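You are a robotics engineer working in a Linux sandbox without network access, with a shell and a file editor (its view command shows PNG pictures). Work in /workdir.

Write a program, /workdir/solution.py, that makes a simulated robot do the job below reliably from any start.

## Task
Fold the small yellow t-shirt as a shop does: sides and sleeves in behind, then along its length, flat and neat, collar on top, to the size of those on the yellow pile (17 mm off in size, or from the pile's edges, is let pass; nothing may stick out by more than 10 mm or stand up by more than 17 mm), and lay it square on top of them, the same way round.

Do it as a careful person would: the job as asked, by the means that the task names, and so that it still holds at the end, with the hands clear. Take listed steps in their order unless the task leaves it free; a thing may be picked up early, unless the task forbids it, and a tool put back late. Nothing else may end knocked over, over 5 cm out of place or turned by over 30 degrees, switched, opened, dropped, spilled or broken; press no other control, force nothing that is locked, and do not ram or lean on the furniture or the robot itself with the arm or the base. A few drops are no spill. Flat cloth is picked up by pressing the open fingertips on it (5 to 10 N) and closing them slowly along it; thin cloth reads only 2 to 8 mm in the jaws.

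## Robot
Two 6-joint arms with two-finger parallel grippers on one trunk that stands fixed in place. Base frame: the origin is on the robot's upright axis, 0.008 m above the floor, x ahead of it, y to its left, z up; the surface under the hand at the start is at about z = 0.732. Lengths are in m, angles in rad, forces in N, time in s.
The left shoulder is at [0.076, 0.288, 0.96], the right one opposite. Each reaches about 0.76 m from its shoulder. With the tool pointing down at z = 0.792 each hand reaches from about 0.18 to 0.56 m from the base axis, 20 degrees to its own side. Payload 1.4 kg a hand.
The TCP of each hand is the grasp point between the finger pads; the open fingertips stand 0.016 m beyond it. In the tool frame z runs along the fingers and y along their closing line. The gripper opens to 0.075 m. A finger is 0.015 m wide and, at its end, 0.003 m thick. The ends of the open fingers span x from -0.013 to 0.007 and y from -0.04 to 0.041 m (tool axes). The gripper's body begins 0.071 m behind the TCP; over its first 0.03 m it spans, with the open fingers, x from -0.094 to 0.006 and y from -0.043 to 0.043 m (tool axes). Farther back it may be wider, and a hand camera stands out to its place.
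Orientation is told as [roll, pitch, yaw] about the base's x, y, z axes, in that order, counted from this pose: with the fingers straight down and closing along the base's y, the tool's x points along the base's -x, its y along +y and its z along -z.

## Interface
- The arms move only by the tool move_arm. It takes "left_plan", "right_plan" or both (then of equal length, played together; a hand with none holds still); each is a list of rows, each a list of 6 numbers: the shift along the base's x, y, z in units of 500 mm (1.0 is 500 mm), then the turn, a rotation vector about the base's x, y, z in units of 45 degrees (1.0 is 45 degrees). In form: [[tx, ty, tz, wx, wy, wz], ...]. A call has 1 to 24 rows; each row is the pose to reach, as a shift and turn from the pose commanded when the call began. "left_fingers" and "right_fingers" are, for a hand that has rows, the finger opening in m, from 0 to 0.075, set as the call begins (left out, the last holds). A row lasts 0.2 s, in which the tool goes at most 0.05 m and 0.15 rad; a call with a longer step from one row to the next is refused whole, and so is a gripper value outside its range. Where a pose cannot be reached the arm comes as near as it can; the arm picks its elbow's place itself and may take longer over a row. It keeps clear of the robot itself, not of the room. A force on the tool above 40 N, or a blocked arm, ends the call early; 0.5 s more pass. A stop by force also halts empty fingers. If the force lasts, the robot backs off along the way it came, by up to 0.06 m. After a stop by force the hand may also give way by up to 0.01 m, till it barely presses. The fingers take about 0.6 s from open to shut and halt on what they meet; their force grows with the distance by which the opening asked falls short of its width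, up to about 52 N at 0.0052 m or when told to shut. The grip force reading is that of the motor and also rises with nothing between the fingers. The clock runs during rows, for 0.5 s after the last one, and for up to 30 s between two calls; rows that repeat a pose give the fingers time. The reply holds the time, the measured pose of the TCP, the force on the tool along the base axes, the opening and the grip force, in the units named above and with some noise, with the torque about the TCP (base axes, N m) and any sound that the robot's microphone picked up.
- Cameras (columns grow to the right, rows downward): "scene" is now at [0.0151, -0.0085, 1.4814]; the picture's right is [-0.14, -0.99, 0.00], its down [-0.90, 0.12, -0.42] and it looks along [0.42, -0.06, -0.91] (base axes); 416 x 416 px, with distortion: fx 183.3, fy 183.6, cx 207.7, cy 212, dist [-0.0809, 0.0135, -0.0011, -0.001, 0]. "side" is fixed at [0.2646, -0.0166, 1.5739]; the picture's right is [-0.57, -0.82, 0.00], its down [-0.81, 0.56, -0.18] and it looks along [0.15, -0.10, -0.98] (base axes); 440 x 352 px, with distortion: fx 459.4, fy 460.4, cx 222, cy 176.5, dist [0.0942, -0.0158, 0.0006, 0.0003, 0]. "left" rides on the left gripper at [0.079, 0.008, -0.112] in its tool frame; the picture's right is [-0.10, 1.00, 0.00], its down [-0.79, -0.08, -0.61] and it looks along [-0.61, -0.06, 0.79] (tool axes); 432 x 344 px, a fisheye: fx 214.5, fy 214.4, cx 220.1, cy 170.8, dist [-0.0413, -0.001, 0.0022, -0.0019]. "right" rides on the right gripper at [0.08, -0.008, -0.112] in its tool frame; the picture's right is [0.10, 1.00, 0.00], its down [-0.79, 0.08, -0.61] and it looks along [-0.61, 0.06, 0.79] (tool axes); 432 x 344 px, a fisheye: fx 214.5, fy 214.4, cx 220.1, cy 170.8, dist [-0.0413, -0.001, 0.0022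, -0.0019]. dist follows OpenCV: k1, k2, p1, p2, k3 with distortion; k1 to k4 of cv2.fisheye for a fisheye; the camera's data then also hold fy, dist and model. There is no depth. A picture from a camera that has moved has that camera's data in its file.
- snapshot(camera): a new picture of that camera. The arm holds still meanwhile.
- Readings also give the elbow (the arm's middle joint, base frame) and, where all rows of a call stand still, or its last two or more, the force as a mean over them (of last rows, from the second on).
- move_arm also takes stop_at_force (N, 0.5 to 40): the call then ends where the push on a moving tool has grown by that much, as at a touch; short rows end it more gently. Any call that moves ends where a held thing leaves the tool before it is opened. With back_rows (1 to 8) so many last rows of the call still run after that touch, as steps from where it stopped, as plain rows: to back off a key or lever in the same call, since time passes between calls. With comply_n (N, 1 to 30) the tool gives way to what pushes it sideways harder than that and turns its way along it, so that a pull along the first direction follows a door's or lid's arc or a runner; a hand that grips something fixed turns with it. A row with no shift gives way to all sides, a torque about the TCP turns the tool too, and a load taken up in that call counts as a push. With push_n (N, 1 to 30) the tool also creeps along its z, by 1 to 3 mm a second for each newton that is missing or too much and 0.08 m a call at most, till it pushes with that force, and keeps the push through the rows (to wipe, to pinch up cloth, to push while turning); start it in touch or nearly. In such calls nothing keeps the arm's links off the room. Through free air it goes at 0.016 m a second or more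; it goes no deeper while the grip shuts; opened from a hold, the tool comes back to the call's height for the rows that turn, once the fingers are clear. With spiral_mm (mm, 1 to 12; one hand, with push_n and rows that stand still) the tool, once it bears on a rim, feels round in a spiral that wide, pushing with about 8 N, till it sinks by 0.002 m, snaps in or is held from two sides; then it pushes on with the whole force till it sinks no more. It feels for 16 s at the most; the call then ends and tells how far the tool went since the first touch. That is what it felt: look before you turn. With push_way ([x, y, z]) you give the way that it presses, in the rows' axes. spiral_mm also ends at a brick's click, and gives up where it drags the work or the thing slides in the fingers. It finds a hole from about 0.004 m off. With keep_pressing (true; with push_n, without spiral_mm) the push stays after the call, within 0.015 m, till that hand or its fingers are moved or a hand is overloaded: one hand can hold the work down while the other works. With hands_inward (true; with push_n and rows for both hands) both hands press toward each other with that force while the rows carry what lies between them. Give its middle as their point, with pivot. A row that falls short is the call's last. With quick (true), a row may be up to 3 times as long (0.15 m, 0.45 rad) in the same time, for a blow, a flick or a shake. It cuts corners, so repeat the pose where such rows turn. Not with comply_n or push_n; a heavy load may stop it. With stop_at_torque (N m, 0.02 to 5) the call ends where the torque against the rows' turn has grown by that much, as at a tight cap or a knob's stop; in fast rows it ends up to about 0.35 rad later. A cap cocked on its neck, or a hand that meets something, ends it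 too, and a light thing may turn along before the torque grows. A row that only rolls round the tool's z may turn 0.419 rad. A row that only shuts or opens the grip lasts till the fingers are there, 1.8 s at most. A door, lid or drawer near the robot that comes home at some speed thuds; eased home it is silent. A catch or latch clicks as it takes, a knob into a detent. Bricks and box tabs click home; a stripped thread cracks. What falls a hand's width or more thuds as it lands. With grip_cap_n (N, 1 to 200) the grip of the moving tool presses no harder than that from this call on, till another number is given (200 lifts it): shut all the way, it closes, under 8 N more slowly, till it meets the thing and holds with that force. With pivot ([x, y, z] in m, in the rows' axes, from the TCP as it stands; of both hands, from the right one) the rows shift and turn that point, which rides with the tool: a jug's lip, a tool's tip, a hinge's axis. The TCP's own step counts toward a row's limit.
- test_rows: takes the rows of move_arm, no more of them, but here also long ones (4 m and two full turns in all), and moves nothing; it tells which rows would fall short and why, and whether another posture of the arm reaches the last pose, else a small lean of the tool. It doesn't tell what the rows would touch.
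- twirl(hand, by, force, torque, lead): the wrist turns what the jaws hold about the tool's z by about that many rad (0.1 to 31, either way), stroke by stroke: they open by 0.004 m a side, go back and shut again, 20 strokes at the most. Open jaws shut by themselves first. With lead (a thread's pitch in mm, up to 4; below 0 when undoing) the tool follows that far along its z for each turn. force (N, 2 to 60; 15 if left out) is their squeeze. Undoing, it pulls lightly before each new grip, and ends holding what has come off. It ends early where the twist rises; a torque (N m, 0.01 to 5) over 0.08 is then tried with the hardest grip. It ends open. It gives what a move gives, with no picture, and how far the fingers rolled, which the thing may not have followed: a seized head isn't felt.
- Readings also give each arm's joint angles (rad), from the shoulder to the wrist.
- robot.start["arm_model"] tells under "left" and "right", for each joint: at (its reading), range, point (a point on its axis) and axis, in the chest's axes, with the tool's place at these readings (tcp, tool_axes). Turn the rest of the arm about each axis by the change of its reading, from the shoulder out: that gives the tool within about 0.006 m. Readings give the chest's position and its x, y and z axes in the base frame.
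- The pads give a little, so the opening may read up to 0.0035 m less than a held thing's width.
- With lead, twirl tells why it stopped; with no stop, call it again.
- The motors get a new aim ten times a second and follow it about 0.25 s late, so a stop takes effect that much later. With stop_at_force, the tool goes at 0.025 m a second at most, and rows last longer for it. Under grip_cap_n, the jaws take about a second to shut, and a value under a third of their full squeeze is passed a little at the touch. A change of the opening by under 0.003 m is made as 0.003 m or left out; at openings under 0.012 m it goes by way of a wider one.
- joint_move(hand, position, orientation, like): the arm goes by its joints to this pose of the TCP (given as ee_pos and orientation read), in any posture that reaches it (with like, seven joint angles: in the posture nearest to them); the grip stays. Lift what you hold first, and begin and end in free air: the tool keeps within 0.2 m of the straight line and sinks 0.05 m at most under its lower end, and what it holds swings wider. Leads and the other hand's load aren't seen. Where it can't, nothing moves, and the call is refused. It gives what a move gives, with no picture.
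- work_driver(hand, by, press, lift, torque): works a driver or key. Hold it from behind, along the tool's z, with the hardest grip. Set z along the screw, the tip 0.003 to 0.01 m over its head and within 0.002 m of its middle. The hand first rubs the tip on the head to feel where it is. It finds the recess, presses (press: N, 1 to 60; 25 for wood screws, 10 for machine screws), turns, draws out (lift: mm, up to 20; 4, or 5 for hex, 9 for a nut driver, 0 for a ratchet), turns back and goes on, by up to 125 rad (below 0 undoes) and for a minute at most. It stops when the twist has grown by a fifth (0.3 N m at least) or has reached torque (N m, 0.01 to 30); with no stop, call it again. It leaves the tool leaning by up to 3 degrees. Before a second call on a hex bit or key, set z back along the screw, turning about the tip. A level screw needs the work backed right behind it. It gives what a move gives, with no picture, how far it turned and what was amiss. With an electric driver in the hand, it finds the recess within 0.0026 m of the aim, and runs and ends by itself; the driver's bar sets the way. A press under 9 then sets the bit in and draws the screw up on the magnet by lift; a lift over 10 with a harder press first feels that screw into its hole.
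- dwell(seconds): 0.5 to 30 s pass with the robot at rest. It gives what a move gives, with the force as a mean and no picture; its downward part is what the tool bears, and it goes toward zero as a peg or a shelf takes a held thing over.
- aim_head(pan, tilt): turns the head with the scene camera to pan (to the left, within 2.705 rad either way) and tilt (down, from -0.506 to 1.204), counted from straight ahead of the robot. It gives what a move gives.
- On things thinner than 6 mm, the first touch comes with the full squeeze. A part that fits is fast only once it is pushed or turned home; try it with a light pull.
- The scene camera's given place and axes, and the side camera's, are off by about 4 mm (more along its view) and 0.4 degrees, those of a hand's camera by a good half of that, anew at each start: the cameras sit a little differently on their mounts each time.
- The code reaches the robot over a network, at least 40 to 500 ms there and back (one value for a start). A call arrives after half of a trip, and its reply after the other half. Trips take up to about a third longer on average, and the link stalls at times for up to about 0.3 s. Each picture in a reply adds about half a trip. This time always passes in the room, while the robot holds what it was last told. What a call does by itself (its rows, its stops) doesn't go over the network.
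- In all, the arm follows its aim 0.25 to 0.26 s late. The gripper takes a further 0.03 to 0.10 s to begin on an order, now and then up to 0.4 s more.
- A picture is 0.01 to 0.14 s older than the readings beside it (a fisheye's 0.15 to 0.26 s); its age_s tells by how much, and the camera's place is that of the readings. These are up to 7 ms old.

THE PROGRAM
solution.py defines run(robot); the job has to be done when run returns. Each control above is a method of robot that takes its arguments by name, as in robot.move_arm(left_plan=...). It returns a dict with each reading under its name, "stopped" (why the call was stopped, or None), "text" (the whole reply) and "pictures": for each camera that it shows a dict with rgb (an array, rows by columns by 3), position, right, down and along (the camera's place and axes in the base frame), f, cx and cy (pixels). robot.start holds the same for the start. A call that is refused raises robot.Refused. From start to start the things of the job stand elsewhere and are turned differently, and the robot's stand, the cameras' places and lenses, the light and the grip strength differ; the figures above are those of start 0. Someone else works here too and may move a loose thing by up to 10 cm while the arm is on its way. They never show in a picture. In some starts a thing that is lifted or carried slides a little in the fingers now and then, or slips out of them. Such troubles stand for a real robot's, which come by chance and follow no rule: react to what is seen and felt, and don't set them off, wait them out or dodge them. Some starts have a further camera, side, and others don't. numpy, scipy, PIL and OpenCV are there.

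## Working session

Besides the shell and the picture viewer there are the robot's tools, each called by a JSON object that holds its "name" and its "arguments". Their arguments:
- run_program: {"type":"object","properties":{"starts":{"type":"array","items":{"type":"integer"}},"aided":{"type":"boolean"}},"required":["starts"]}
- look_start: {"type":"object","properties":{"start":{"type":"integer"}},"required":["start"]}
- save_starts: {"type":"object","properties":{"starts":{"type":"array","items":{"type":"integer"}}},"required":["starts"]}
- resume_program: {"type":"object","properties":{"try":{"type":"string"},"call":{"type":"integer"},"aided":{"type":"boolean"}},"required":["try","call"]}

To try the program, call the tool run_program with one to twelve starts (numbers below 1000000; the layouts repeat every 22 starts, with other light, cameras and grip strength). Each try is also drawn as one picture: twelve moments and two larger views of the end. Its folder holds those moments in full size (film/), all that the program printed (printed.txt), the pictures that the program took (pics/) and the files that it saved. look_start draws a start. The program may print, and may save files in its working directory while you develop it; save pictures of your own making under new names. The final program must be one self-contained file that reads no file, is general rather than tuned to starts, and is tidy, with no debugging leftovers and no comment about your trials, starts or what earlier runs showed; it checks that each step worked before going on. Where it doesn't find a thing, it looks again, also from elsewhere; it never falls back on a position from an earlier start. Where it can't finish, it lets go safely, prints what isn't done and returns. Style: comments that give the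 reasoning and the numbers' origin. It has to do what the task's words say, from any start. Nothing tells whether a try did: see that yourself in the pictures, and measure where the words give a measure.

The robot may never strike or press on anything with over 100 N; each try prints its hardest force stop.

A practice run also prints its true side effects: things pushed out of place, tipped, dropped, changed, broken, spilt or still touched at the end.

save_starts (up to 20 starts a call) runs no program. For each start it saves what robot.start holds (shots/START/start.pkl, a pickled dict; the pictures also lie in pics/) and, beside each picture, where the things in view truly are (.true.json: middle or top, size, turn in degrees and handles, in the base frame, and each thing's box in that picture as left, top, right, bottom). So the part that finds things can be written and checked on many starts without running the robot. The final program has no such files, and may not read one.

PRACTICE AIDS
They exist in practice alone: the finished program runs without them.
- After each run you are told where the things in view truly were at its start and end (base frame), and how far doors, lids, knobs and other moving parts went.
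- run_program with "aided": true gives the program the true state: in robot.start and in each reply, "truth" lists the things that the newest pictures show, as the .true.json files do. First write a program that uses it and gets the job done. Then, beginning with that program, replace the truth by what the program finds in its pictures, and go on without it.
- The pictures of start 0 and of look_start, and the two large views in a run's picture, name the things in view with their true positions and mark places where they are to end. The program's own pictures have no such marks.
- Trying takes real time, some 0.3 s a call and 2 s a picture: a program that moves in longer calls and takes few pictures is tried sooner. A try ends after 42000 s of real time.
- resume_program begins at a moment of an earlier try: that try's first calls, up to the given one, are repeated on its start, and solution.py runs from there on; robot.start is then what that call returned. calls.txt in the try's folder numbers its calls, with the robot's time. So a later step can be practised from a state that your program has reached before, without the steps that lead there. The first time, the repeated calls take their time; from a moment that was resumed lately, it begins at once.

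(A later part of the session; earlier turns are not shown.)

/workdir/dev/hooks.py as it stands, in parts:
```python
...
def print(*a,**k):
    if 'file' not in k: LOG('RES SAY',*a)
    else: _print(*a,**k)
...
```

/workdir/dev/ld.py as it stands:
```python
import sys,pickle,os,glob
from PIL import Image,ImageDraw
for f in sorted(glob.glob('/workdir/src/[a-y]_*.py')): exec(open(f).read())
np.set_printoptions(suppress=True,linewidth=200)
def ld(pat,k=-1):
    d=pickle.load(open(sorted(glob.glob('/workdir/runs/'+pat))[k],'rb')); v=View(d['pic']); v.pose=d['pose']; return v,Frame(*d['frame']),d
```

```bash
cd /workdir && cat src/a_geom.py src/b_vision.py
```

```text
"""Fold the yellow t-shirt as a shop does and lay it square on the yellow pile.

The shirt lies face down with its collar away from the robot. The program
1. calibrates its cameras and arms on the flat shirt, and measures the pile;
2. folds each side in, with its sleeve, by carrying that cuff across the back;
3. lays the shoulders back onto the hem with both hands, which brings the front and the collar up;
4. turns the folded shirt (the "packet") the pile's way round and draws it up onto the pile;
5. measures the result from above.
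Each step is checked in a picture or by the jaws' opening, and is repeated if it failed.
Lengths are in metres and angles in radians.
"""
import cv2
import numpy as np
from scipy.ndimage import map_coordinates
from scipy.optimize import minimize
from scipy.spatial.transform import Rotation


class Trouble(Exception):
    """A step failed in a way that the program cannot put right."""


# ---------------------------------------------------------------------------
# Geometry and the arms' kinematics
# ---------------------------------------------------------------------------

HANDS = ("left", "right")
SIDE = {"left": 1.0, "right": -1.0}
OTHER = {"left": "right", "right": "left"}
UP = np.array([0.0, 0.0, 1.0])
DOWN = np.diag([-1.0, 1.0, -1.0])       # the tool's axes at orientation [0, 0, 0]
TIP = np.array([0.001, 0.0, 0.016])     # between the fingers' pointed ends, in tool axes

# Lengths and ranges are those of arm_model, written for the six moving joints:
# swing, shoulder, elbow, wrist pitch, wrist yaw, roll.
UPPER_ARM, FOREARM, WRIST = 0.264, np.array([0.245, 0.0, 0.06]), 0.074
HAND = np.array([0.1663, 0.0, -0.044])
FLANGE = np.array([[0.0, 0.0, 1.0], [0.0, 1.0, 0.0], [-1.0, 0.0, 0.0]])
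JOINT_LOW = np.array([-2.5, -1.536, 0.035, -1.536, -1.536, -2.059])
JOINT_HIGH = np.array([2.5, 2.059, 3.054, 1.536, 1.536, 2.059])


def rot_x(a):
    c, s = np.cos(a), np.sin(a)
    return np.array([[1, 0, 0], [0, c, -s], [0, s, c]])


def rot_y(a):
    c, s = np.cos(a), np.sin(a)
    return np.array([[c, 0, s], [0, 1, 0], [-s, 0, c]])


def rot_z(a):
    c, s = np.cos(a), np.sin(a)
    return np.array([[c, -s, 0], [s, c, 0], [0, 0, 1]])


def rot(vector):
    return cv2.Rodrigues(np.asarray(vector, float))[0]


def rot_vector(matrix):
    return Rotation.from_matrix(matrix).as_rotvec()


def unit(v):
    return v / np.linalg.norm(v, axis=-1, keepdims=True).clip(1e-12)


def wrap(angle):
    return (angle + np.pi) % (2 * np.pi) - np.pi


def box_distance(points, half):
    """Distance from a box of these half sizes round the origin; below 0 inside it."""
    beyond = abs(points) - half
    return np.linalg.norm(beyond.clip(0), axis=-1) + beyond.max(-1).clip(max=0)


def best_fit(misfit, x, outlier=np.inf, rounds=5):
    """Gauss-Newton least squares in which misfits beyond outlier count for little."""
    x = np.array(x, float)
    for _ in range(rounds):
        r = misfit(x)
        slope = np.stack([(misfit(x + step) - r) / 1e-6 for step in 1e-6 * np.eye(len(x))], 1)
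        weight = 1 / np.sqrt(1 + (r / outlier) ** 2)
        x = x - np.linalg.lstsq(slope * weight[:, None], r * weight, rcond=1e-6)[0]
    return x, misfit(x)


def shoulder(hand):
    return np.array([0.06, 0.3 * SIDE[hand], 0.96])


def bearing(hand, point):
    x, y, _ = point - shoulder(hand)
    return np.arctan2(y, x)


def distance(hand, point):
    return np.linalg.norm((point - shoulder(hand))[:2])


def by_nearness(point):
    return HANDS if point[1] > 0 else HANDS[::-1]


def forward(hand, q):
    """The arm's joints (shoulder, elbow, wrist pitch, wrist centre), TCP and tool axes."""
    swing = rot_z(q[0])
    upper = swing @ rot_y(q[1])
    fore = upper @ rot_y(q[2] - np.pi / 2)
    wrist = fore @ rot_y(q[3])
    flange = wrist @ rot_z(q[4]) @ rot_x(q[5])
    joints = shoulder(hand) + np.cumsum(
        [0.02 * swing[:, 0], UPPER_ARM * upper[:, 2], fore @ FOREARM, WRIST * wrist[:, 0]], axis=0)
    return joints, joints[3] + flange @ HAND, flange @ FLANGE


def inverse(hand, tcp, axes):
    """Joint angles for a TCP pose, and the margins (rad) to the arm's limits; below 0: out of reach."""
    flange = axes @ FLANGE.T
    centre = tcp - flange @ HAND - shoulder(hand)
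    swing = np.arctan2(centre[1], centre[0])
    m = rot_z(-swing) @ flange
    pitch = np.arctan2(-m[2, 0], m[0, 0])
    out = np.hypot(centre[0], centre[1]) - 0.02 - WRIST * np.cos(pitch)
    up = centre[2] + WRIST * np.sin(pitch)
    fore, span = np.hypot(FOREARM[0], FOREARM[2]), np.hypot(out, up)
    bend = np.arccos(np.clip((span**2 - UPPER_ARM**2 - fore**2) / (2 * UPPER_ARM * fore), -1, 1))
    lift = np.arctan2(out, up) - np.arctan2(fore * np.sin(bend), UPPER_ARM + fore * np.cos(bend))
    elbow = bend + np.arctan2(FOREARM[2], FOREARM[0])
    q = np.array([swing, lift, elbow, pitch - lift - elbow + np.pi / 2,
                  np.arcsin(np.clip(m[1, 0], -1, 1)), np.arctan2(-m[1, 2], m[1, 1])])
    # A centimetre short of the stretched arm counts like 0.1 rad short of a stop.
    return q, np.concatenate([q - JOINT_LOW, JOINT_HIGH - q, [10 * (UPPER_ARM + fore - span)]])


class Frame:
    """A thing's place on the table: u runs toward its collar, v to the left of that, w up."""

    def __init__(self, x, y, z, yaw):
        self.origin, self.yaw, self.axes = np.array([x, y, z], float), yaw, rot_z(yaw)

    def at(self, u, v, w=0.0):
        return self.origin + np.stack(np.broadcast_arrays(u, v, w), -1) @ self.axes.T

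    def local(self, points):
        return (points - self.origin) @ self.axes

    def moved(self, u, v, turn=0.0, w=0.0):
        return Frame(*self.at(u, v, w), self.yaw + turn)


# ---------------------------------------------------------------------------
# Pictures
# ---------------------------------------------------------------------------

# The flat shirt's pattern (u from the hem, v from the middle; measured in a picture
# from above): hem corner, armpit, the cuff's two ends, shoulder seam, collar.
HALF_PATTERN = [(-0.002, 0.167), (0.259, 0.168), (0.247, 0.204), (0.338, 0.262), (0.352, 0.246),
                (0.393, 0.176), (0.406, 0.149), (0.437, 0.071), (0.451, 0.054), (0.438, 0.031)]
NECK = 0.4345           # u of the neck opening's middle
CLOTH_EDGE = 0.003      # height of the flat shirt's visible edge over the table
# The same for a shirt of the pile, from its middle: fold, side, shoulder, collar.
HALF_FOLDED = [(-0.108, 0.056), (-0.1, 0.083), (-0.061, 0.089), (0.082, 0.0905), (0.09, 0.085),
               (0.096, 0.064), (0.11, 0.049), (0.1, 0.029)]
PILE_EDGE = -0.008      # its rounded sides are widest this far under its top


def mirrored(half, neck):
    return np.array(half + [(neck, 0.0)] + [(u, -v) for u, v in half[::-1]])


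PATTERN, FOLDED = mirrored(HALF_PATTERN, NECK), mirrored(HALF_FOLDED, 0.098)
STRIP = mirrored([(0.0, 0.09), (0.43, 0.09)] + HALF_PATTERN[-3:], NECK)     # with both sides folded in


def outline_points(polygon, step=0.008):
    """Points along a clockwise polygon, and its outward normals there."""
    points, normals = [], []
    for a, b in zip(polygon, np.roll(polygon, -1, 0)):
        count = max(1, int(np.linalg.norm(b - a) / step))
        along = unit(b - a)
        points += [a + (b - a) * (k + 0.5) / count for k in range(count)]
        normals += [(-along[1], along[0])] * count
    return np.array(points), np.array(normals)


class View:
    """A picture, its camera's pose (columns of axes: right, down, along) and its colour classes."""

    def __init__(self, picture):
        self.lens = picture
        self.rgb = np.asarray(picture["rgb"], np.float32)
        self.told = (np.array(picture["position"], float),
                     np.array([picture[k] for k in ("right", "down", "along")], float).T)
        self.pose = self.told
        # Logarithms make the measures blind to brightness; the offset calms dark, grainy pixels.
        red, green, blue = np.moveaxis(np.log(cv2.GaussianBlur(self.rgb, (0, 0), 0.6) + 12), -1, 0)
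        self.warmth = red - blue                # cloth and wood; not the grey robot or room
        tint = 2 * green - red - blue           # cloth about 0.63, wood about 0.15
        # The black arms can take on a warm cast, but have under half the table's brightness.
        self.warmth[red < np.median(red[self.warmth > 0.35]) - 0.5] = 0.0
        warm = tint[self.warmth > 0.35]
        cloth, wood = warm[warm > 0.4], warm[warm <= 0.4]
        level = (np.median(cloth) + np.median(wood)) / 2 if min(len(cloth), len(wood)) > 300 else 0.4
        self.yellow = tint - level              # above 0 on yellow cloth

    def project(self, points, pose=None):
        """Pixel (column, row) of each point; far outside the picture where the lens can't see it."""
        position, axes = pose or self.pose
        x, y, z = np.moveaxis((points - position) @ axes, -1, 0)
        k = self.lens["dist"]
        radius = np.hypot(x, y).clip(1e-9)
        angle = np.arctan2(radius, z)
        if self.lens["model"] == "fisheye":
            t = angle**2
            scale = angle * (1 + t * (k[0] + t * (k[1] + t * (k[2] + t * k[3])))) / radius
            col, row, seen = x * scale, y * scale, angle < 1.35
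        else:
            a, b = x / z.clip(0.02), y / z.clip(0.02)
            t = a * a + b * b
            scale = 1 + t * (k[0] + t * (k[1] + t * k[4]))
            col = a * scale + 2 * k[2] * a * b + k[3] * (t + 2 * a * a)
            row = b * scale + k[2] * (t + 2 * b * b) + 2 * k[3] * a * b
            seen = angle < 1.08
        pixels = np.stack([self.lens["f"] * col + self.lens["cx"], self.lens["fy"] * row + self.lens["cy"]], -1)
        return np.where(seen[..., None], pixels, -1e3)

    @staticmethod
    def sample(image, pixels, outside=np.nan):
        return map_coordinates(image, [pixels[..., 1], pixels[..., 0]], order=1, cval=outside)

    def classes(self, points):
        """+1 where a point shows yellow cloth, -1 where it shows the table, 0 where it is hidden."""
        pixels = self.project(points)
        yellow, warm = self.sample(self.yellow, pixels, -1.0), self.sample(self.warmth, pixels, 0.0)
        return np.where(yellow > 0, 1.0, np.where(warm > 0.35, -1.0, 0.0))

    def edges(self, points, normals, reach):
        """Look across a predicted outline, reach pixels each way, for where cloth gives way to table.

        Returns the points that have such an edge, the edge's pixels and its normals in the picture.
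        """
        pixels = self.project(points)
        along = self.project(points + 0.001 * np.cross(UP, normals)) - pixels
        across = unit(along[:, ::-1] * [-1, 1])
        across *= np.sign(np.sum((self.project(points + 0.001 * normals) - pixels) * across, 1))[:, None]
        steps = np.arange(-reach, reach + 0.1, 0.5)
        line = self.sample(self.yellow, pixels[:, None] + steps[:, None] * across[:, None])
        cost = np.where((line[:, :-1] > 0) & (line[:, 1:] <= 0), abs(steps[:-1]), np.inf)
        found = pixels + (steps[cost.argmin(1)] + 0.25)[:, None] * across
        good = np.isfinite(cost.min(1)) & (self.sample(self.warmth, found + 3 * across, 0.0) > 0.35)
        good &= (self.sample(self.yellow, found + 3 * across) < 0) & (self.sample(self.yellow, found - 3 * across) > 0)
        points, found, across = points[good], found[good], across[good]
        # Blur mixes colours linearly, so the share of cloth colour summed across the edge
        # places it to a fraction of a pixel however sharp the camera is.
        steps = np.linspace(-2.5, 2.5, 11)
        line = self.sample(self.rgb @ np.float32([-1, 2, -1]), found[:, None] + steps[:, None] * across[:, None], 0.0)
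        share = ((line - line[:, -1:]) / (line[:, :1] - line[:, -1:]).clip(1.0)).clip(-0.2, 1.2)
        return points, found + (0.5 * share.sum(1) - 2.75)[:, None] * across, across

    def trace(self, frame, a, b, height, reach=0.035):
        """The cloth's edge (u, v) within reach of the line from a to b, with the table to that line's left."""
        share = np.linspace(0, 1, 2 + int(np.linalg.norm(np.subtract(b, a)) / 0.005))[:, None]
        points = frame.at(*(a + share * np.subtract(b, a)).T, height)
        normal = unit(np.cross(UP, points[-1] - points[0]))
        pixels = np.median(np.linalg.norm(self.project(points + reach * normal) - self.project(points), axis=1))
        points, found, across = self.edges(points, np.tile(normal, (len(points), 1)), np.clip(round(pixels), 3, 60))
        for _ in range(2):
            pixels = self.project(points)
            per_metre = np.sum((self.project(points + 0.001 * normal) - pixels) * across, 1) / 0.001
            points = points + (np.sum((found - pixels) * across, 1) / per_metre)[:, None] * normal
        return frame.local(points)[:, :2]


def on_table(frame, polygon, height):
    """A polygon's outline points and normals, laid out in a frame."""
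    points, normals = outline_points(polygon)
    return frame.at(*points.T, height), frame.at(*normals.T) - frame.origin


def fit_outline(view, polygon, frame, height, reaches=(8, 4, 3), height_known=True):
    """Shift and turn a frame until the polygon lies on the cloth's edges. Also the share that does."""
    total = len(outline_points(polygon)[0])
    for reach in reaches:
        points, found, across = view.edges(*on_table(frame, polygon, height), reach)
        if len(points) < 0.2 * total:
            return frame, 0.0
        local = frame.local(points)

        def misfit(x):
            return np.sum((view.project(frame.moved(*x).at(*local.T)) - found) * across, 1)

        x, rest = best_fit(misfit, np.zeros(3 if height_known else 4), outlier=reach / 4)
        frame = frame.moved(*x)
    return frame, np.sum(abs(rest) < reach / 3) / total


def search(view, polygon, guess, height, span=0.15, turn=0.6, cell=0.006):
    """Try a polygon at every place within span of a guess, and every turn within turn; returns the best frame."""
    middle = np.array([(polygon[:, 0].min() + polygon[:, 0].max()) / 2, 0.0])
    half = 5 + int(np.linalg.norm(polygon - middle, axis=1).max() / cell)
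    grid = cell * np.arange(-half - int(span / cell), half + int(span / cell) + 1)
    around = Frame(*guess.at(*middle), 0.0)
    seen = view.classes(around.at(grid[:, None], grid, height)).astype(np.float32)
    best = (-np.inf,)
    for yaw in guess.yaw + 0.06 * np.arange(-int(turn / 0.06), int(turn / 0.06) + 1):
        corners = (polygon - middle) @ rot_z(yaw)[:2, :2].T / cell + half
        inside = cv2.fillPoly(np.zeros((2 * half + 1,) * 2, np.float32), [np.int32(corners[:, ::-1].round())], 1.0)
        # Cloth inside the polygon and table in a rim round it both count for it.
        score = cv2.matchTemplate(seen, 2 * inside - cv2.dilate(inside, np.ones((9, 9))), cv2.TM_CCORR)
        i, j = np.unravel_index(score.argmax(), score.shape)
        best = max(best, (score[i, j], grid[i + half], grid[j + half], wrap(yaw)))
    return around.moved(*best[1:]).moved(-middle[0], 0.0)


def fit_line(along, across):
    """Slope and offset of a straight edge, little swayed by a bulge or a rounded corner."""
    return best_fit(lambda x: np.polyval(x, along) - across, [0.0, np.median(across)], outlier=0.003)[0]


class Piece:
    """The shirt with its sides folded in, as traced in one picture.

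    frame lies on its middle line. sides (by hand), near and far hold the (u, v) of its edges in that frame.
    """

    def __init__(self, view, frame, near, far, height):
        for _ in range(2):
            ends = [(near + 0.015, 0.09), (far - 0.035, 0.09)]
            self.sides = {"left": view.trace(frame, *ends, height),
                          "right": view.trace(frame, *np.multiply(ends, [1, -1])[::-1], height)}
            if min(map(len, self.sides.values())) < 8:
                raise Trouble("the shirt's folded sides can't be made out")
            left, right = (fit_line(*self.sides[hand].T) for hand in HANDS)
            slope, offset = (left + right) / 2
            self.frame, frame = frame, frame.moved(0.0, offset, np.arctan(slope))
        self.view, self.widths = view, np.polyval(left - right, [ends[0][0], ends[1][0]])
        self.near = view.trace(self.frame, (near, -0.07), (near, 0.07), height)
        self.far = view.trace(self.frame, (far - 0.012, 0.08), (far - 0.012, -0.08), height)


def disturbed(before, after, table):
    """Whether cloth has come or gone between two pictures, over more than a blurred edge's width."""
    grid = Frame(0, 0, table, 0).at(np.arange(0.15, 0.85, 0.003)[:, None], np.arange(-0.8, 0.6, 0.003), 0.01)
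    same = before.classes(grid) * after.classes(grid)
    changed = np.uint8(same < 0) & cv2.erode(np.uint8(same != 0), np.ones((9, 9)))    # not at an arm's outline
    return cv2.morphologyEx(changed, cv2.MORPH_OPEN, np.ones((4, 4))).sum() > 120


# ---------------------------------------------------------------------------
# Calibration
# ---------------------------------------------------------------------------

class Calibration:
    """Turns readings into true poses.

    The hands lie up to 2 cm and 6 degrees from where they are read, too much for pinching an edge.
    The flat shirt is a target of known shape that all cameras see, so one fit over a dozen pictures
    ties the head camera, both arms and the table together.
    """

    # Expected size of each error (m, rad). The camera mounts' are from the robot's description.
    HEAD_SPREAD = [0.004, 0.004, 0.006] + [0.007] * 3
    ARM_SPREAD = ([0.0025] * 3 + [0.005] * 3                    # the hand camera's mount
                  + [0.02, 0.005, 0.005, 0.01, 0.02]            # the arm's mount: shift and tilt
                  + [0.01, 0.03, 0.02, 0.07, 0.04, 0.05]        # the joints' zeros
                  + [0.02])                                     # the wrist's sag under the hand

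    def __init__(self):
        self.table = 0.738      # "about 0.732", give or take a centimetre: only a first guess
        self.errors = {"scene": np.zeros(6), "left": np.zeros(18), "right": np.zeros(18)}
        self.fingertips = []

    def true_pose(self, hand, tcp, axes, errors=None):
        """Where the TCP and tool axes are when they read so."""
        e = self.errors[hand] if errors is None else errors
        q = inverse(hand, tcp, axes)[0]
        _, model_tcp, model_axes = forward(hand, q)
        sag = e[17] * np.sin(q[4]) * np.cos(q[1] + q[2] + q[3])
        _, true_tcp, true_axes = forward(hand, q + e[11:17] + [0, 0, 0, 0, sag, 0])
        tilt = rot([e[9], e[10], 0.0])
        true_tcp = shoulder(hand) + e[6:9] + tilt @ (true_tcp - shoulder(hand))
        return tcp + true_tcp - model_tcp, tilt @ true_axes @ model_axes.T @ axes

    def command(self, hand, tip, axes):
        """The TCP pose to command so that the fingertips truly come to this pose."""
        goal = tip - axes @ TIP
        tcp, ask = goal, axes
        for _ in range(3):
            true_tcp, true_axes = self.true_pose(hand, tcp, ask)
            tcp, ask = tcp + goal - true_tcp, ask @ true_axes.T @ axes
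        return tcp, rot(rot_vector(ask))

    def camera_pose(self, camera, view, reading, errors=None):
        e = self.errors[camera] if errors is None else errors
        position, axes = view.told
        if camera in HANDS:
            true_tcp, true_axes = self.true_pose(camera, *reading, e)
            turn = true_axes @ reading[1].T
            position, axes = true_tcp + turn @ (position - reading[0]), turn @ axes
        return position + axes @ e[:3], axes @ rot(e[3:6])

    def note_fingertips(self, hand, view, reading):
        """Find the open fingers' dark ends in their camera's picture: they tell how it sits on the hand."""
        # The points of the two ends that stand highest in the picture, in tool axes.
        ends = reading[0] + np.array([[0.008, -0.0385, 0.0127], [0.008, 0.0385, 0.0127]]) @ reading[1].T
        found = []
        for col, row in view.project(ends, view.told).astype(int) - 16:
            patch = cv2.resize(view.rgb[row:row + 33, col:col + 33, 0], None, fx=4, fy=4, interpolation=cv2.INTER_CUBIC)
            dark = patch < (np.median(patch) + np.percentile(patch, 3)) / 2
            _, labels, stats, _ = cv2.connectedComponentsWithStats(np.uint8(dark))
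            rows, cols = np.nonzero(labels == 1 + stats[1:, cv2.CC_STAT_AREA].argmax())
            if rows.min() == 0 or dark.mean() > 0.35:       # something else that is dark lies behind it
                return
            found.append([col + cols[rows < rows.min() + 6].mean() / 4 - 0.375, row + rows.min() / 4 - 0.5])
        self.fingertips.append((hand, view, ends, np.array(found)))

    @staticmethod
    def match(view, shirt):
        """Move one camera freely until the pattern lies on the shirt; returns the edges found, or None."""
        points, normals = on_table(shirt, PATTERN, CLOTH_EDGE)
        position, axes = view.pose
        rim = np.stack([points - 0.012 * normals, points + 0.012 * normals])
        best = (-np.inf,)
        for a in np.arange(-0.2, 0.21, 0.025):
            for b in np.arange(-0.2, 0.21, 0.025):
                view.pose = position, axes @ rot([a, b, 0.0])
                inner, outer = view.classes(rim)
                best = max(best, (inner.sum() - outer.sum() - 50 * np.hypot(a, b), a, b))

        def pose(x):
            return position + x[:3], axes @ rot(x[3:])

        x = np.array([0, 0, 0, best[1], best[2], 0.0])
        for reach in (16, 12, 8, 5, 3):
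            view.pose = pose(x)
            seen, found, across = view.edges(points, normals, reach)
            if len(seen) < 50:
                return None

            def misfit(x):
                return np.append(np.sum((view.project(seen, pose(x)) - found) * across, 1), x[:3] / 0.02)

            x, rest = best_fit(misfit, x, outlier=reach / 4)
        close = abs(rest[:-3]) < 1.5
        return (shirt.local(seen[close]), found[close], across[close]) if close.mean() > 0.75 else None

    def solve(self, shots, shirt):
        """Fit all errors and the shirt's place to shots of (camera, view, reading, edges)."""
        parts = {"scene": slice(4, 10), "left": slice(10, 28), "right": slice(28, 46)}
        spread = np.array(self.HEAD_SPREAD + 2 * self.ARM_SPREAD)

        def misfit(x):
            frame, rows = Frame(*x[:4]), []
            for camera, view, reading, (local, found, across) in shots:
                pose = self.camera_pose(camera, view, reading, x[parts[camera]])
                # The head is stiff; a hand's pictures also carry the play in its joints.
                weight = 2.0 if camera == "scene" else 0.4
                rows.append(weight * np.sum((view.project(frame.at(*local.T), pose) - found) * across, 1))
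            for hand, view, ends, found in self.fingertips:
                e, (position, axes) = x[parts[hand]], view.told
                rows.append((view.project(ends, (position + axes @ e[:3], axes @ rot(e[3:6]))) - found).ravel())
            return np.concatenate(rows + [x[4:] / spread])

        start = np.concatenate([shirt.origin, [shirt.yaw]] + [self.errors[c] for c in parts])
        x, rest = best_fit(misfit, start, rounds=3)
        self.errors = {camera: x[part] for camera, part in parts.items()}
        self.table = x[2]
        return Frame(*x[:4]), np.sqrt(np.mean(rest**2))
```

```bash
cd /workdir && cat start0/pics/000_scene.true.json 2>/dev/null | head -c 3000; ls shots | head -3; cat shots/$(ls shots | head -1)/pics/*scene*.true.json | head -c 3000; echo; python3 - <<'E'
import glob,pickle
fs=sorted(glob.glob('runs/*/v*laid*.pkl'))
n=0
for f in fs[::-1]:
    d=pickle.load(open(f,'rb'))
    if d.get('truth'):
        n+=1
        if n<=2: print(f, d['truth'])
        last=f
print(n, len(fs))
import collections
print(collections.Counter(f.split('/')[1][:3] for f in fs if pickle.load(open(f,'rb')).get('truth')))
E
```

```text
0
1
10
{"time_s": 0.0, "things": [{"name": "small yellow t-shirt", "centre": [0.489, -0.038, 0.734], "corners": [[0.235, 0.092, 0.734], [0.285, -0.237, 0.733], [0.641, -0.27, 0.735], [0.564, 0.229, 0.735]], "top_z": 0.74, "own_corners": [[0.285, -0.237, 0.733], [0.235, 0.092, 0.734], [0.564, 0.229, 0.735], [0.641, -0.27, 0.735]], "lies_open": 1.0, "neck": [0.689, -0.007, 0.733], "box": [161, 154, 252, 243]}, {"name": "folded yellow t-shirt", "centre": [0.349, -0.512, 0.763], "size": [0.189, 0.229, 0.021], "yaw": -117.0, "tilt": 0, "foot_top_z": [0.752, 0.773], "box": [286, 177, 324, 223]}, {"name": "folded yellow t-shirt", "centre":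 [0.358, -0.51, 0.742], "size": [0.189, 0.229, 0.021], "yaw": -119.0, "tilt": 0, "foot_top_z": [0.729, 0.754], "box": [283, 179, 313, 224]}]}
runs/056_start5/v11_right_laid.pkl [{'name': 'small yellow t-shirt', 'centre': [0.436, -0.509, 0.799], 'corners': [[0.321, -0.452, 0.798], [0.361, -0.608, 0.805], [0.546, -0.583, 0.79], [0.503, -0.39, 0.797]], 'top_z': 0.822, 'own_corners': [[0.52, -0.47, 0.792], [0.531, -0.544, 0.791], [0.432, -0.521, 0.795], [0.486, -0.529, 0.804]], 'lies_open': 0.27, 'neck': [0.538, -0.476, 0.794]}, {'name': 'folded yellow t-shirt', 'centre': [0.436, -0.504, 0.775], 'size': [0.189, 0.229, 0.021], 'yaw': -74.0, 'tilt': 0, 'foot_top_z': [0.765, 0.786]}, {'name': 'folded yellow t-shirt', 'centre': [0.446, -0.493, 0.754], 'size': [0.189, 0.229, 0.021], 'yaw': -77.0, 'tilt': 0, 'foot_top_z': [0.742, 0.767]}]
runs/055_start59/v45_scene_laid.pkl [{'name': 'small yellow t-shirt', 'centre': [0.35, -0.587, 0.803], 'corners': [[0.222, -0.591, 0.805], [0.383, -0.72, 0.814], [0.486, -0.563, 0.802], [0.318, -0.462, 0.805]], 'top_z': 0.821, 'own_corners': [[0.422, -0.638, 0.798], [0.374, -0.678, 0.796], [0.393, -0.57, 0.801], [0.374, -0.64, 0.803]], 'lies_open': 0.28, 'neck': [0.441, -0.646, 0.793]}, {'name': 'folded yellow t-shirt', 'centre': [0.356, -0.585, 0.781], 'size': [0.189, 0.229, 0.021], 'yaw': -126.0, 'tilt': 0, 'foot_top_z': [0.77, 0.791]}, {'name': 'folded yellow t-shirt', 'centre': [0.365, -0.582, 0.76], 'size': [0.189, 0.229, 0.021], 'yaw': -129.0, 'tilt': 0, 'foot_top_z': [0.747, 0.772]}]
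307 307
Counter({'044': 24, '047': 24, '050': 24, '055': 24, '034': 22, '051': 21, '025': 20, '042': 20, '043': 20, '046': 20, '052': 17, '031': 16, '041': 16, '019': 7, '029': 6, '021': 2, '022': 2, '023': 2, '035': 2, '036': 2, '037': 2, '038': 2, '039': 2, '040': 2, '020': 1, '024': 1, '026': 1, '027': 1, '028': 1, '053': 1, '054': 1, '056': 1})
```

```bash
cd /workdir && for r in 055 057 058 059 060; do for d in runs/${r}_start*; do [ -f $d/log.txt ] && echo "$(basename $d) $(grep -h 'RES strip' $d/log.txt | tail -1 | cut -c10-) | $(grep -h 'RES packet' $d/log.txt | tail -2| cut -c11-25 | tr '\n' '|')"; done; done; cat dev/psize.py | head -30
```

```text
055_start26  [167 180] [85 86 85 90 90] [84 85 87 88 90] |  227 [183 188] | 223 [188 195] |
055_start28  [170 177] [92 86 84 87 89] [85 86 87 88 88] |  221 [186 202] | 221 [175 200] |
055_start283  [164 177] [83 83 84 87 90] [82 85 84 87 89] |  226 [170 190] | 223 [174 191] |
055_start30  [163 177] [84 83 84 88 89] [84 82 85 87 90] |  227 [173 190] | 219 [176 188] |
055_start35  [167 173] [90 84 77 86 93] [73 83 86 86 84] |  216 [171 198] | 216 [175 192] |
055_start38  [156 178] [83 81 81 88 90] [76 82 85 85 88] |  223 [175 183] | 222 [176 184] |
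055_start39  [165 181] [81 85 88 89 88] [85 83 88 87 91] |  220 [177 190] | 219 [174 190] |
055_start40  [165 173] [83 83 86 86 89] [84 83 83 86 87] |  213 [172 191] | 213 [178 190] |
055_start42  [167 172] [87 84 83 86 88] [83 84 86 86 85] |  220 [175 194] | 216 [179 193] |
055_start43  [165 174] [87 83 83 87 88] [82 84 84 85 87] |  225 [172 188] | 218 [171 195] |
055_start45  [148 177] [79 78 80 86 88] [76 77 82 85 89] |  224 [166 189] | 226 [168 195] |
055_start59  [158 178] [81 81 83 88 88] [83 82 83 86 91] |  225 [174 198] | 219 [174 195] |
exec(open('/workdir/dev/ld.py').read())
import json
ims=[]
for s in sorted(os.listdir('shots'),key=int):
    st=pickle.load(open(f'shots/{s}/start.pkl','rb'))
    if 'side' not in st['pictures']: continue
    T=json.load(open(glob.glob(f'shots/{s}/pics/*side.true.json')[0])); T=T if isinstance(T,list) else T['things']
    p=sorted([t for t in T if t['name'].startswith('folded')],key=lambda t:-t['centre'][2])
    if len(p)<2: continue
    v=View(st['pictures']['side']); P=Frame(*p[0]['centre'],wrap(np.radians(p[0]['yaw']+90)))
    px=v.project(P.at(*(1.15*FOLDED).T)); ok=((px>0)&(px<[440,352])).all(1).mean()
    print(s,ok,P.local(v.pose[0]).round(2))
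    if ok<0.9: continue
    g=0.15-np.arange(300)*0.001; uv=v.project(P.at(g[:,None],g)).astype(np.float32); a=cv2.remap(st['pictures']['side']['rgb'],uv[...,0],uv[...,1],2)
    cv2.rectangle(a,(56,36),(244,264),(0,0,255)); cv2.polylines(a,[np.int32((0.15-FOLDED[:,::-1])*1e3)],True,(255,0,0)); ims.append(a)
# hand views from above, drawn at the top shirt's mid-height
row=[]
for s in (2,4,9,11,16,21):
    v,F,d=ld(f'046_start{s}/v*t_pile2.pkl'); p=sorted([t for t in d['truth'] if t['name'].startswith('folded')],key=lambda t:-t['centre'][2]); P=Frame(*p[0]['centre'],wrap(np.radians(p[0]['yaw']+90)))
    g=0.15-np.arange(300)*0.001; uv=v.project(P.at(g[:,None],g)).astype(np.float32); a=cv2.remap(d['pic']['rgb'],uv[...,0],uv[...,1],2)
    cv2.rectangle(a,(56,36),(244,264),(0,0,255)); cv2.polylines(a,[np.int32((0.15-FOLDED[:,::-1])*1e3)],True,(255,0,0)); row.append(a)
ims=(ims+[row[0]*0]*6)[:6]
Image.fromarray(np.vstack([np.hstack(ims),np.hstack(row)])).save('/tmp/a.png')
```

```bash
cd /workdir && python3 dev/s16.py 065 066 067; python3 dev/clean.py 066 | grep -v '^packet'
```

```text
/065_start113235 pile [217. 180.] over fold,right,collar,left [8. 1. 6. 8.] max 8 size+ [ 8. 14.]
/065_start292683 pile [216. 180.] over fold,right,collar,left [ 4.  2. 10.  9.] max 10 size+ [12. 12.]
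/065_start513943 pile [215. 180.] over fold,right,collar,left [ 2. 14. 10.  7.] max 14 size+ [16.  3.]
/065_start684676 pile [219. 182.] over fold,right,collar,left [11. -2. -2. 10.] max 11 size+ [8. 9.]
/065_start750763 pile [216. 180.] over fold,right,collar,left [0. 9. 3. 4.] max 9 size+ [13.  3.]
/065_start813385 pile [215. 180.] over fold,right,collar,left [ 0.  5. 11.  2.] max 11 size+ [ 7. 11.]
/065_start821635 pile [217. 180.] over fold,right,collar,left [10.  3. -5.  6.] max 10 size+ [9. 4.]
/065_start823637 pile [216. 180.] over fold,right,collar,left [8. 5. 5. 7.] max 8 size+ [13. 10.]
/065_start826211 pile [216. 180.] over fold,right,collar,left [5. 8. 8. 8.] max 8 size+ [16. 13.]
/065_start906252 pile [218. 181.] over fold,right,collar,left [15.  6. -8.  6.] max 15 size+ [12.  7.]
/065_start925391 pile [216. 180.] over fold,right,collar,left [ 8. 14.  1.  3.] max 14 size+ [17.  9.]
/065_start982062 pile [215. 180.] over fold,right,collar,left [4. 9. 5. 5.] max 9 size+ [14.  7.]
/066_start139997 pile [216. 180.] over fold,right,collar,left [ 0.  8.  4. 14.] max 14 size+ [22.  4.]
/066_start151240 pile [215. 180.] over fold,right,collar,left [ 8. 17.  0. -4.] max 17 size+ [13.  8.]
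/066_start207277 pile [217. 180.] over fold,right,collar,left [ 5.  7. -1.  8.] max 8 size+ [18. -0.]
/066_start340856 pile [216. 180.] over fold,right,collar,left [-1. 12.  6.  3.] max 12 size+ [15.  4.]
/066_start437391 pile [216. 180.] over fold,right,collar,left [-1. 10.  5. 10.] max 10 size+ [20.  4.]
/066_start535408 pile [216. 180.] over fold,right,collar,left [-5.  8.  6.  9.] max 9 size+ [17. -1.]
/066_start582204 pile [216. 180.] over fold,right,collar,left [2. 5. 5. 7.] max 7 size+ [12.  7.]
/066_start685857 pile [216. 180.] over fold,right,collar,left [ 5. 13.  2. -3.] max 13 size+ [11.  3.]
/066_start743647 pile [215. 180.] over fold,right,collar,left [ 0.  3.  7. 13.] max 13 size+ [16.  6.]
/066_start762544 pile [217. 180.] over fold,right,collar,left [2. 3. 6. 8.] max 8 size+ [11.  8.]
/066_start886938 pile [217. 180.] over fold,right,collar,left [2. 6. 2. 4.] max 6 size+ [10.  4.]
/066_start922460 pile [217. 180.] over fold,right,collar,left [-2.  3.  9.  7.] max 9 size+ [8. 7.]
/067_start122439 pile [215. 180.] over fold,right,collar,left [ 3.  7.  4. 11.] max 11 size+ [18.  6.]
/067_start182950 pile [217. 180.] over fold,right,collar,left [ 4. 13.  9.  4.] max 13 size+ [17.  7.]
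/067_start315827 pile [216. 180.] over fold,right,collar,left [ 6.  5. 11.  4.] max 11 size+ [10. 15.]
/067_start319573 pile [216. 181.] over fold,right,collar,left [ 3.  1.  9. -2.] max 9 size+ [-1. 12.]
/067_start466890 pile [218. 181.] over fold,right,collar,left [11.  7.  0.  7.] max 11 size+ [15.  6.]
s/067_start46865 pile [216. 180.] over fold,right,collar,left [ 7. 10.  2.  8.] max 10 size+ [18.  8.]
/067_start670552 pile [218. 182.] over fold,right,collar,left [11. 10. -7.  3.] max 11 size+ [13.  3.]
/067_start741507 pile [217. 180.] over fold,right,collar,left [4. 4. 4. 8.] max 8 size+ [13.  6.]
/067_start843000 pile [216. 180.] over fold,right,collar,left [ 9. 11.  3.  0.] max 11 size+ [12. 11.]
s/067_start85059 pile [216. 180.] over fold,right,collar,left [-1.  4.  5.  4.] max 5 size+ [8. 4.]
/067_start892597 pile [217. 181.] over fold,right,collar,left [0. 3. 5. 9.] max 9 size+ [11.  5.]
/067_start977701 pile [216. 180.] over fold,right,collar,left [7. 8. 0. 8.] max 8 size+ [16.  5.]
139997 pile [ 302 -444  773] -84.8 | du   1 dv   1 yaw  2.7 | size 217 x 179/201 (before 218 x 179/193 slant 0.49 emb [-5  3]) emb [-8 -1] off 11
151240 pile [ 383 -540  770] -81.8 | du  -4 dv  -9 yaw -1.7 | size 220 x 181/193 (before 223 x 169/191 slant 0.45 emb [-6  3]) emb [-7 -1] off 15
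207277 pile [ 354 -584  786] -126.2 | du  -3 dv   0 yaw -0.2 | size 215 x 178/193 (before 218 x 182/192 slant 0.41 emb [-10  -5]) emb [-13  -5] off 5
340856 pile [ 432 -294  769] -80.6 | du   5 dv  -1 yaw -2.3 | size 216 x 170/192 (before 220 x 168/191 slant 0.45 emb [-3 -2]) emb [-6 -3] off 10
437391 pile [ 391 -401  772] -98.0 | du   3 dv  -0 yaw  0.0 | size 215 x 172/202 (before 217 x 174/189 slant 0.47 emb [-9 -1]) emb [-10  -2] off 5
535408 pile [ 369 -338  788] -95.9 | du   6 dv   1 yaw  1.2 | size 214 x 177/193 (before 218 x 180/189 slant 0.47 emb [-5  0]) emb [-8 -2] off 10
582204 pile [ 404 -405  772] -72.6 | du   1 dv   0 yaw  1.3 | size 218 x 169/194 (before 219 x 175/185 slant 0.48 emb [-5 -2]) emb [-6 -2] off 3
685857 pile [ 431 -325  775] -54.6 | du  -2 dv  -6 yaw -2.3 | size 216 x 175/191 (before 221 x 171/185 slant 0.48 emb [-5  2]) emb [-8  1] off 11
743647 pile [ 376 -423  771] -80.6 | du   2 dv   1 yaw  2.9 | size 217 x 169/193 (before 222 x 173/183 slant 0.42 emb [-5  2]) emb [-7 -1] off 7
762544 pile [ 417 -426  772] -98.5 | du   1 dv   1 yaw  0.6 | size 222 x 177/187 (before 226 x 174/189 slant 0.45 emb [-5  0]) emb [-7 -2] off 4
886938 pile [ 348 -421  777] -85.2 | du  -1 dv  -1 yaw  0.5 | size 216 x 170/191 (before 216 x 172/188 slant 0.46 emb [-5  0]) emb [-8 -2] off 3
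922460 pile [ 349 -512  788] -116.6 | du   4 dv   1 yaw  1.7 | size 218 x 179/186 (before 223 x 179/186 slant 0.42 emb [-3  0]) emb [-6 -3] off 7
```

View /tmp/a.png

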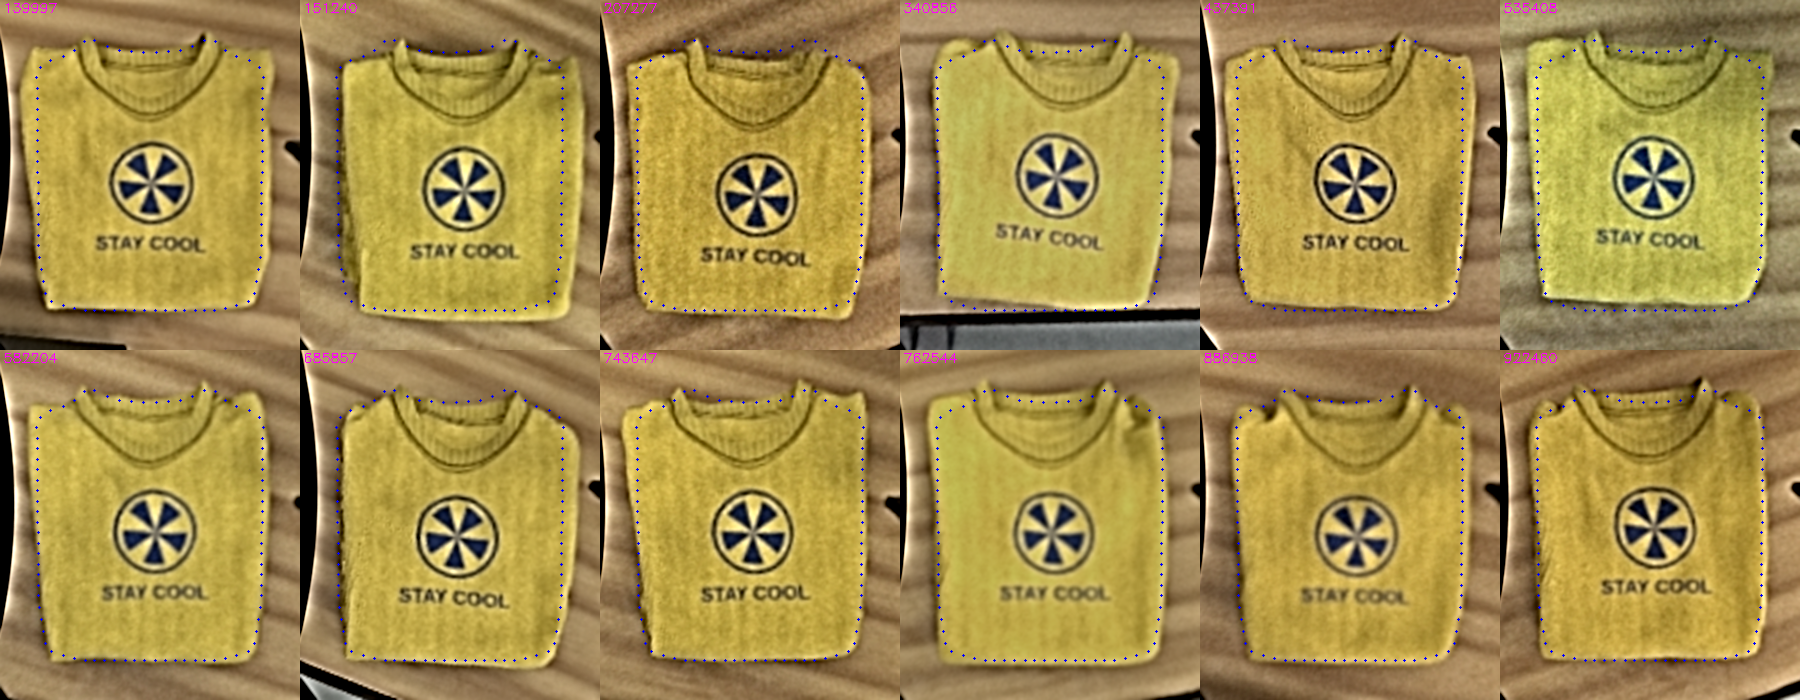

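View /tmp/b.png

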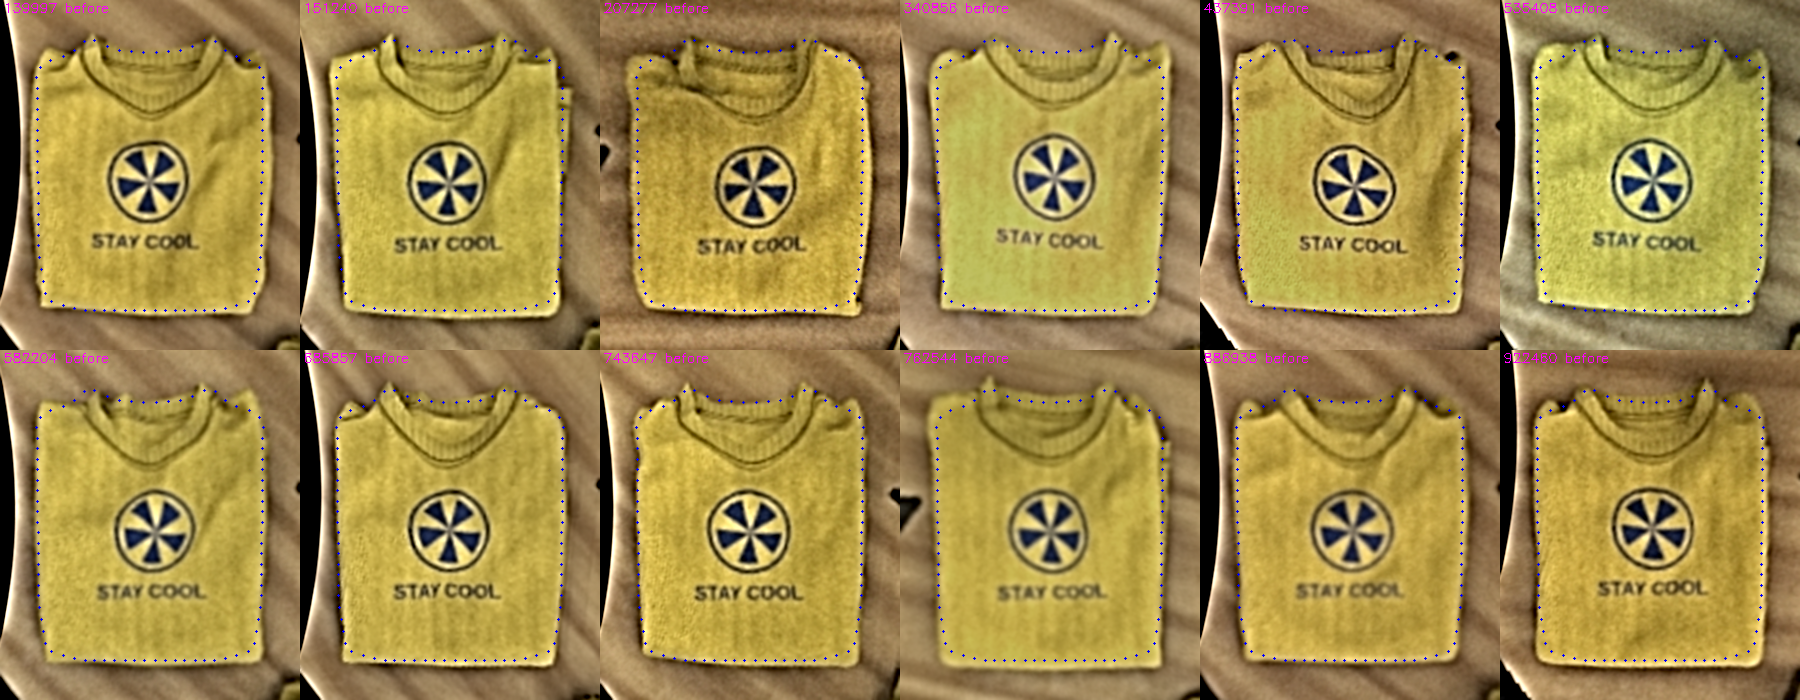

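```bash
cd /workdir && cat > dev/s17.py <<'E'
import sys,glob,pickle,numpy as np
rows=[]
for r in sys.argv[1:]:
  for d in sorted(glob.glob(f'runs/{r}_start*')):
    fs=sorted(glob.glob(d+'/v*right_laid.pkl'))
    if not fs: continue
    T=pickle.load(open(fs[-1],'rb'))['truth']
    s=[t for t in T if 'own_corners' in t][0]; p=sorted([t for t in T if t['name'].startswith('folded yellow')],key=lambda t:-t['centre'][2])[0]
    y=np.radians(p['yaw']+90); R=np.array([[np.cos(y),-np.sin(y),0],[np.sin(y),np.cos(y),0],[0,0,1]])
    c=(np.array(s['corners'])-[*p['centre'][:2],p['foot_top_z'][1]])@R*1e3
    c=c[np.lexsort((c[:,1],c[:,0]>0))]
    rows.append(c); print(d[5:],c.round().astype(int).tolist(),'w %.0f %.0f'%(c[1,1]-c[0,1],c[3,1]-c[2,1]))
rows=np.array(rows); print(rows.mean(0).round(1),rows.std(0).round(1))
E
python3 dev/s17.py 050 055
```

```text
050_start22 [[-107, -84, 16], [-105, 80, 14], [98, -94, 15], [95, 92, 18]] w 164 186
050_start23 [[-111, -82, 19], [-109, 83, 15], [99, -90, 7], [100, 86, 10]] w 165 176
050_start24 [[-104, -83, 22], [-104, 88, 6], [112, -86, 12], [108, 91, 10]] w 172 177
050_start25 [[-108, -82, 12], [-109, 79, 8], [98, -82, 7], [98, 88, 12]] w 161 170
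050_start27 [[-108, -77, 18], [-108, 91, 25], [97, -91, 19], [96, 96, 22]] w 168 187
050_start29 [[-110, -80, 19], [-109, 85, 12], [98, -86, 17], [98, 93, 8]] w 165 179
050_start31 [[-108, -81, 21], [-107, 93, 8], [97, -93, 23], [99, 99, 11]] w 174 192
050_start32 [[-106, -77, 12], [-107, 83, 12], [99, -93, 2], [97, 103, 12]] w 159 196
050_start33 [[-108, -84, 24], [-107, 77, 19], [124, -54, -2], [95, 89, 6]] w 160 142
050_start34 [[-112, -76, 8], [-108, 85, 7], [98, -90, 7], [96, 92, 10]] w 161 181
050_start36 [[-109, -82, 12], [-119, 87, 12], [97, -75, 1], [92, 98, 12]] w 169 173
050_start37 [[-110, -77, 10], [-105, 83, 8], [101, -93, 13], [98, 95, 8]] w 160 188
055_start26 [[-98, -98, 15], [-101, 83, 5], [106, -91, 4], [105, 90, 7]] w 181 180
055_start28 [[-114, -79, 26], [-105, 91, 7], [85, -102, 2], [100, 92, 14]] w 169 195
055_start283 [[-108, -78, 15], [-104, 81, 14], [103, -99, 8], [107, 86, 11]] w 159 186
055_start30 [[-108, -78, 17], [-113, 84, 14], [99, -80, 11], [92, 104, 15]] w 162 184
055_start35 [[-105, -82, 7], [-106, 79, 12], [102, -83, 21], [92, 95, 11]] w 161 178
055_start38 [[-97, -86, 17], [-115, 83, 13], [101, -85, 17], [98, 97, 15]] w 169 182
055_start39 [[-95, -78, 15], [-102, 89, 7], [110, -81, 10], [102, 97, 19]] w 167 178
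055_start40 [[-106, -82, 16], [-106, 82, 7], [84, -92, 1], [92, 94, 8]] w 164 186
055_start42 [[-97, -92, 9], [-103, 78, 15], [108, -92, 13], [98, 97, 20]] w 170 189
055_start43 [[-108, -76, 16], [-109, 85, 18], [92, -92, 12], [97, 90, 15]] w 160 183
055_start45 [[-105, -79, 23], [-105, 81, 10], [102, -96, 5], [97, 92, 4]] w 161 188
055_start59 [[-105, -84, 14], [-103, 77, 14], [101, -93, 23], [92, 94, 11]] w 161 188
[[-106.1  -81.5   16. ]
 [-107.1   83.6   11.8]
 [ 100.5  -88.    10.3]
 [  97.8   93.8   12. ]] [[4.8 5.  4.9]
 [4.1 4.3 4.7]
 [7.9 9.4 7.1]
 [4.3 4.5 4.4]]
```

```bash
cd /workdir && cat dev/mk.sh dev/final.sh; ls state | tr '\n' ' '; for d in runs/055_start*; do grep -h 'RES edge\|RES pinched' $d/log.txt | cut -c5- | tr '\n' '|'; echo; done
```

```text
#!/bin/bash
cd /workdir; cat src/[a-y]_*.py dev/hooks.py "$@" > solution.py; python3 -c "import solution"
#!/bin/bash
cd /workdir; cat src/[a-y]_*.py | grep -vE '^\s*(NOTE|TAG)\(' > solution.py; grep -nE 'NOTE|TAG|HEM\(|TRACE|open\(' solution.py; python3 -c "import solution"; python3 -m pyflakes solution.py 2>/dev/null; wc solution.py; awk 'length>120{print FILENAME": "FNR": "length}' solution.py
cal_0.pkl cal_1.pkl cal_10.pkl cal_107.pkl cal_11.pkl cal_12.pkl cal_129.pkl cal_13.pkl cal_14.pkl cal_15.pkl cal_151.pkl cal_16.pkl cal_17.pkl cal_173.pkl cal_18.pkl cal_19.pkl cal_195.pkl cal_2.pkl cal_20.pkl cal_21.pkl cal_217.pkl cal_22.pkl cal_23.pkl cal_239.pkl cal_24.pkl cal_25.pkl cal_26.pkl cal_261.pkl cal_27.pkl cal_28.pkl cal_283.pkl cal_29.pkl cal_3.pkl cal_30.pkl cal_31.pkl cal_32.pkl cal_33.pkl cal_34.pkl cal_35.pkl cal_36.pkl cal_37.pkl cal_38.pkl cal_39.pkl cal_4.pkl cal_40.pkl cal_41.pkl cal_42.pkl cal_43.pkl cal_45.pkl cal_5.pkl cal_59.pkl cal_6.pkl cal_63.pkl cal_7.pkl cal_8.pkl cal_85.pkl cal_9.pkl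 edge.pkl lay.pkl steer_all.pkl pinched -1 r 3.3 245 [329 215]|edge [-3 0]|pinched 1 l 3.2 245 [329 216]|edge [1 1]|
pinched -1 l 3.6 245 [320 216]|edge [1 1]|pinched 1 l 3.1 245 [324 214]|edge [2 0]|
pinched -1 r 3.0 245 [325 216]|edge [-5 -1]|pinched 1 l 3.0 245 [324 220]|edge [-5 1]|
pinched -1 r 2.9 245 [323 218]|edge [-7 0]|pinched 1 l 3.0 245 [321 219]|edge [-2 0]|
pinched -1 r 3.1 245 [323 221]|edge [1 -1]|pinched 1 l 3.1 245 [316 219]|edge [15 10]|edge [2 -2]|
pinched -1 r 3.1 245 [327 218]|edge [-13 0]|pinched 1 l 3.1 245 [322 219]|edge [3 -1]|
pinched -1 r 3.2 245 [329 220]|edge [0 6]|edge [-2 1]|pinched 1 l 3.2 245 [322 223]|edge [0 1]|
pinched -1 r 3.0 245 [323 220]|edge [3 2]|edge [1 -1]|pinched 1 l 3.1 245 [322 222]|edge [-1 0]|
pinched -1 l 2.8 245 [319 220]|edge [2 -2]|pinched 1 l 3.0 245 [320 218]|edge [2 1]|
pinched -1 r 2.9 245 [325 218]|edge [-5 -2]|pinched 1 l 2.9 245 [320 219]|edge [3 0]|edge [3 0]|
pinched -1 l 3.1 245 [319 218]|edge [-1 -1]|pinched 1 l 2.8 245 [322 222]|edge [13 10]|edge [-4 -1]|
pinched -1 r 3.1 245 [325 216]|edge [-9 -1]|pinched 1 l 2.8 245 [323 220]|edge [13 7]|edge [-1 -3]|
```

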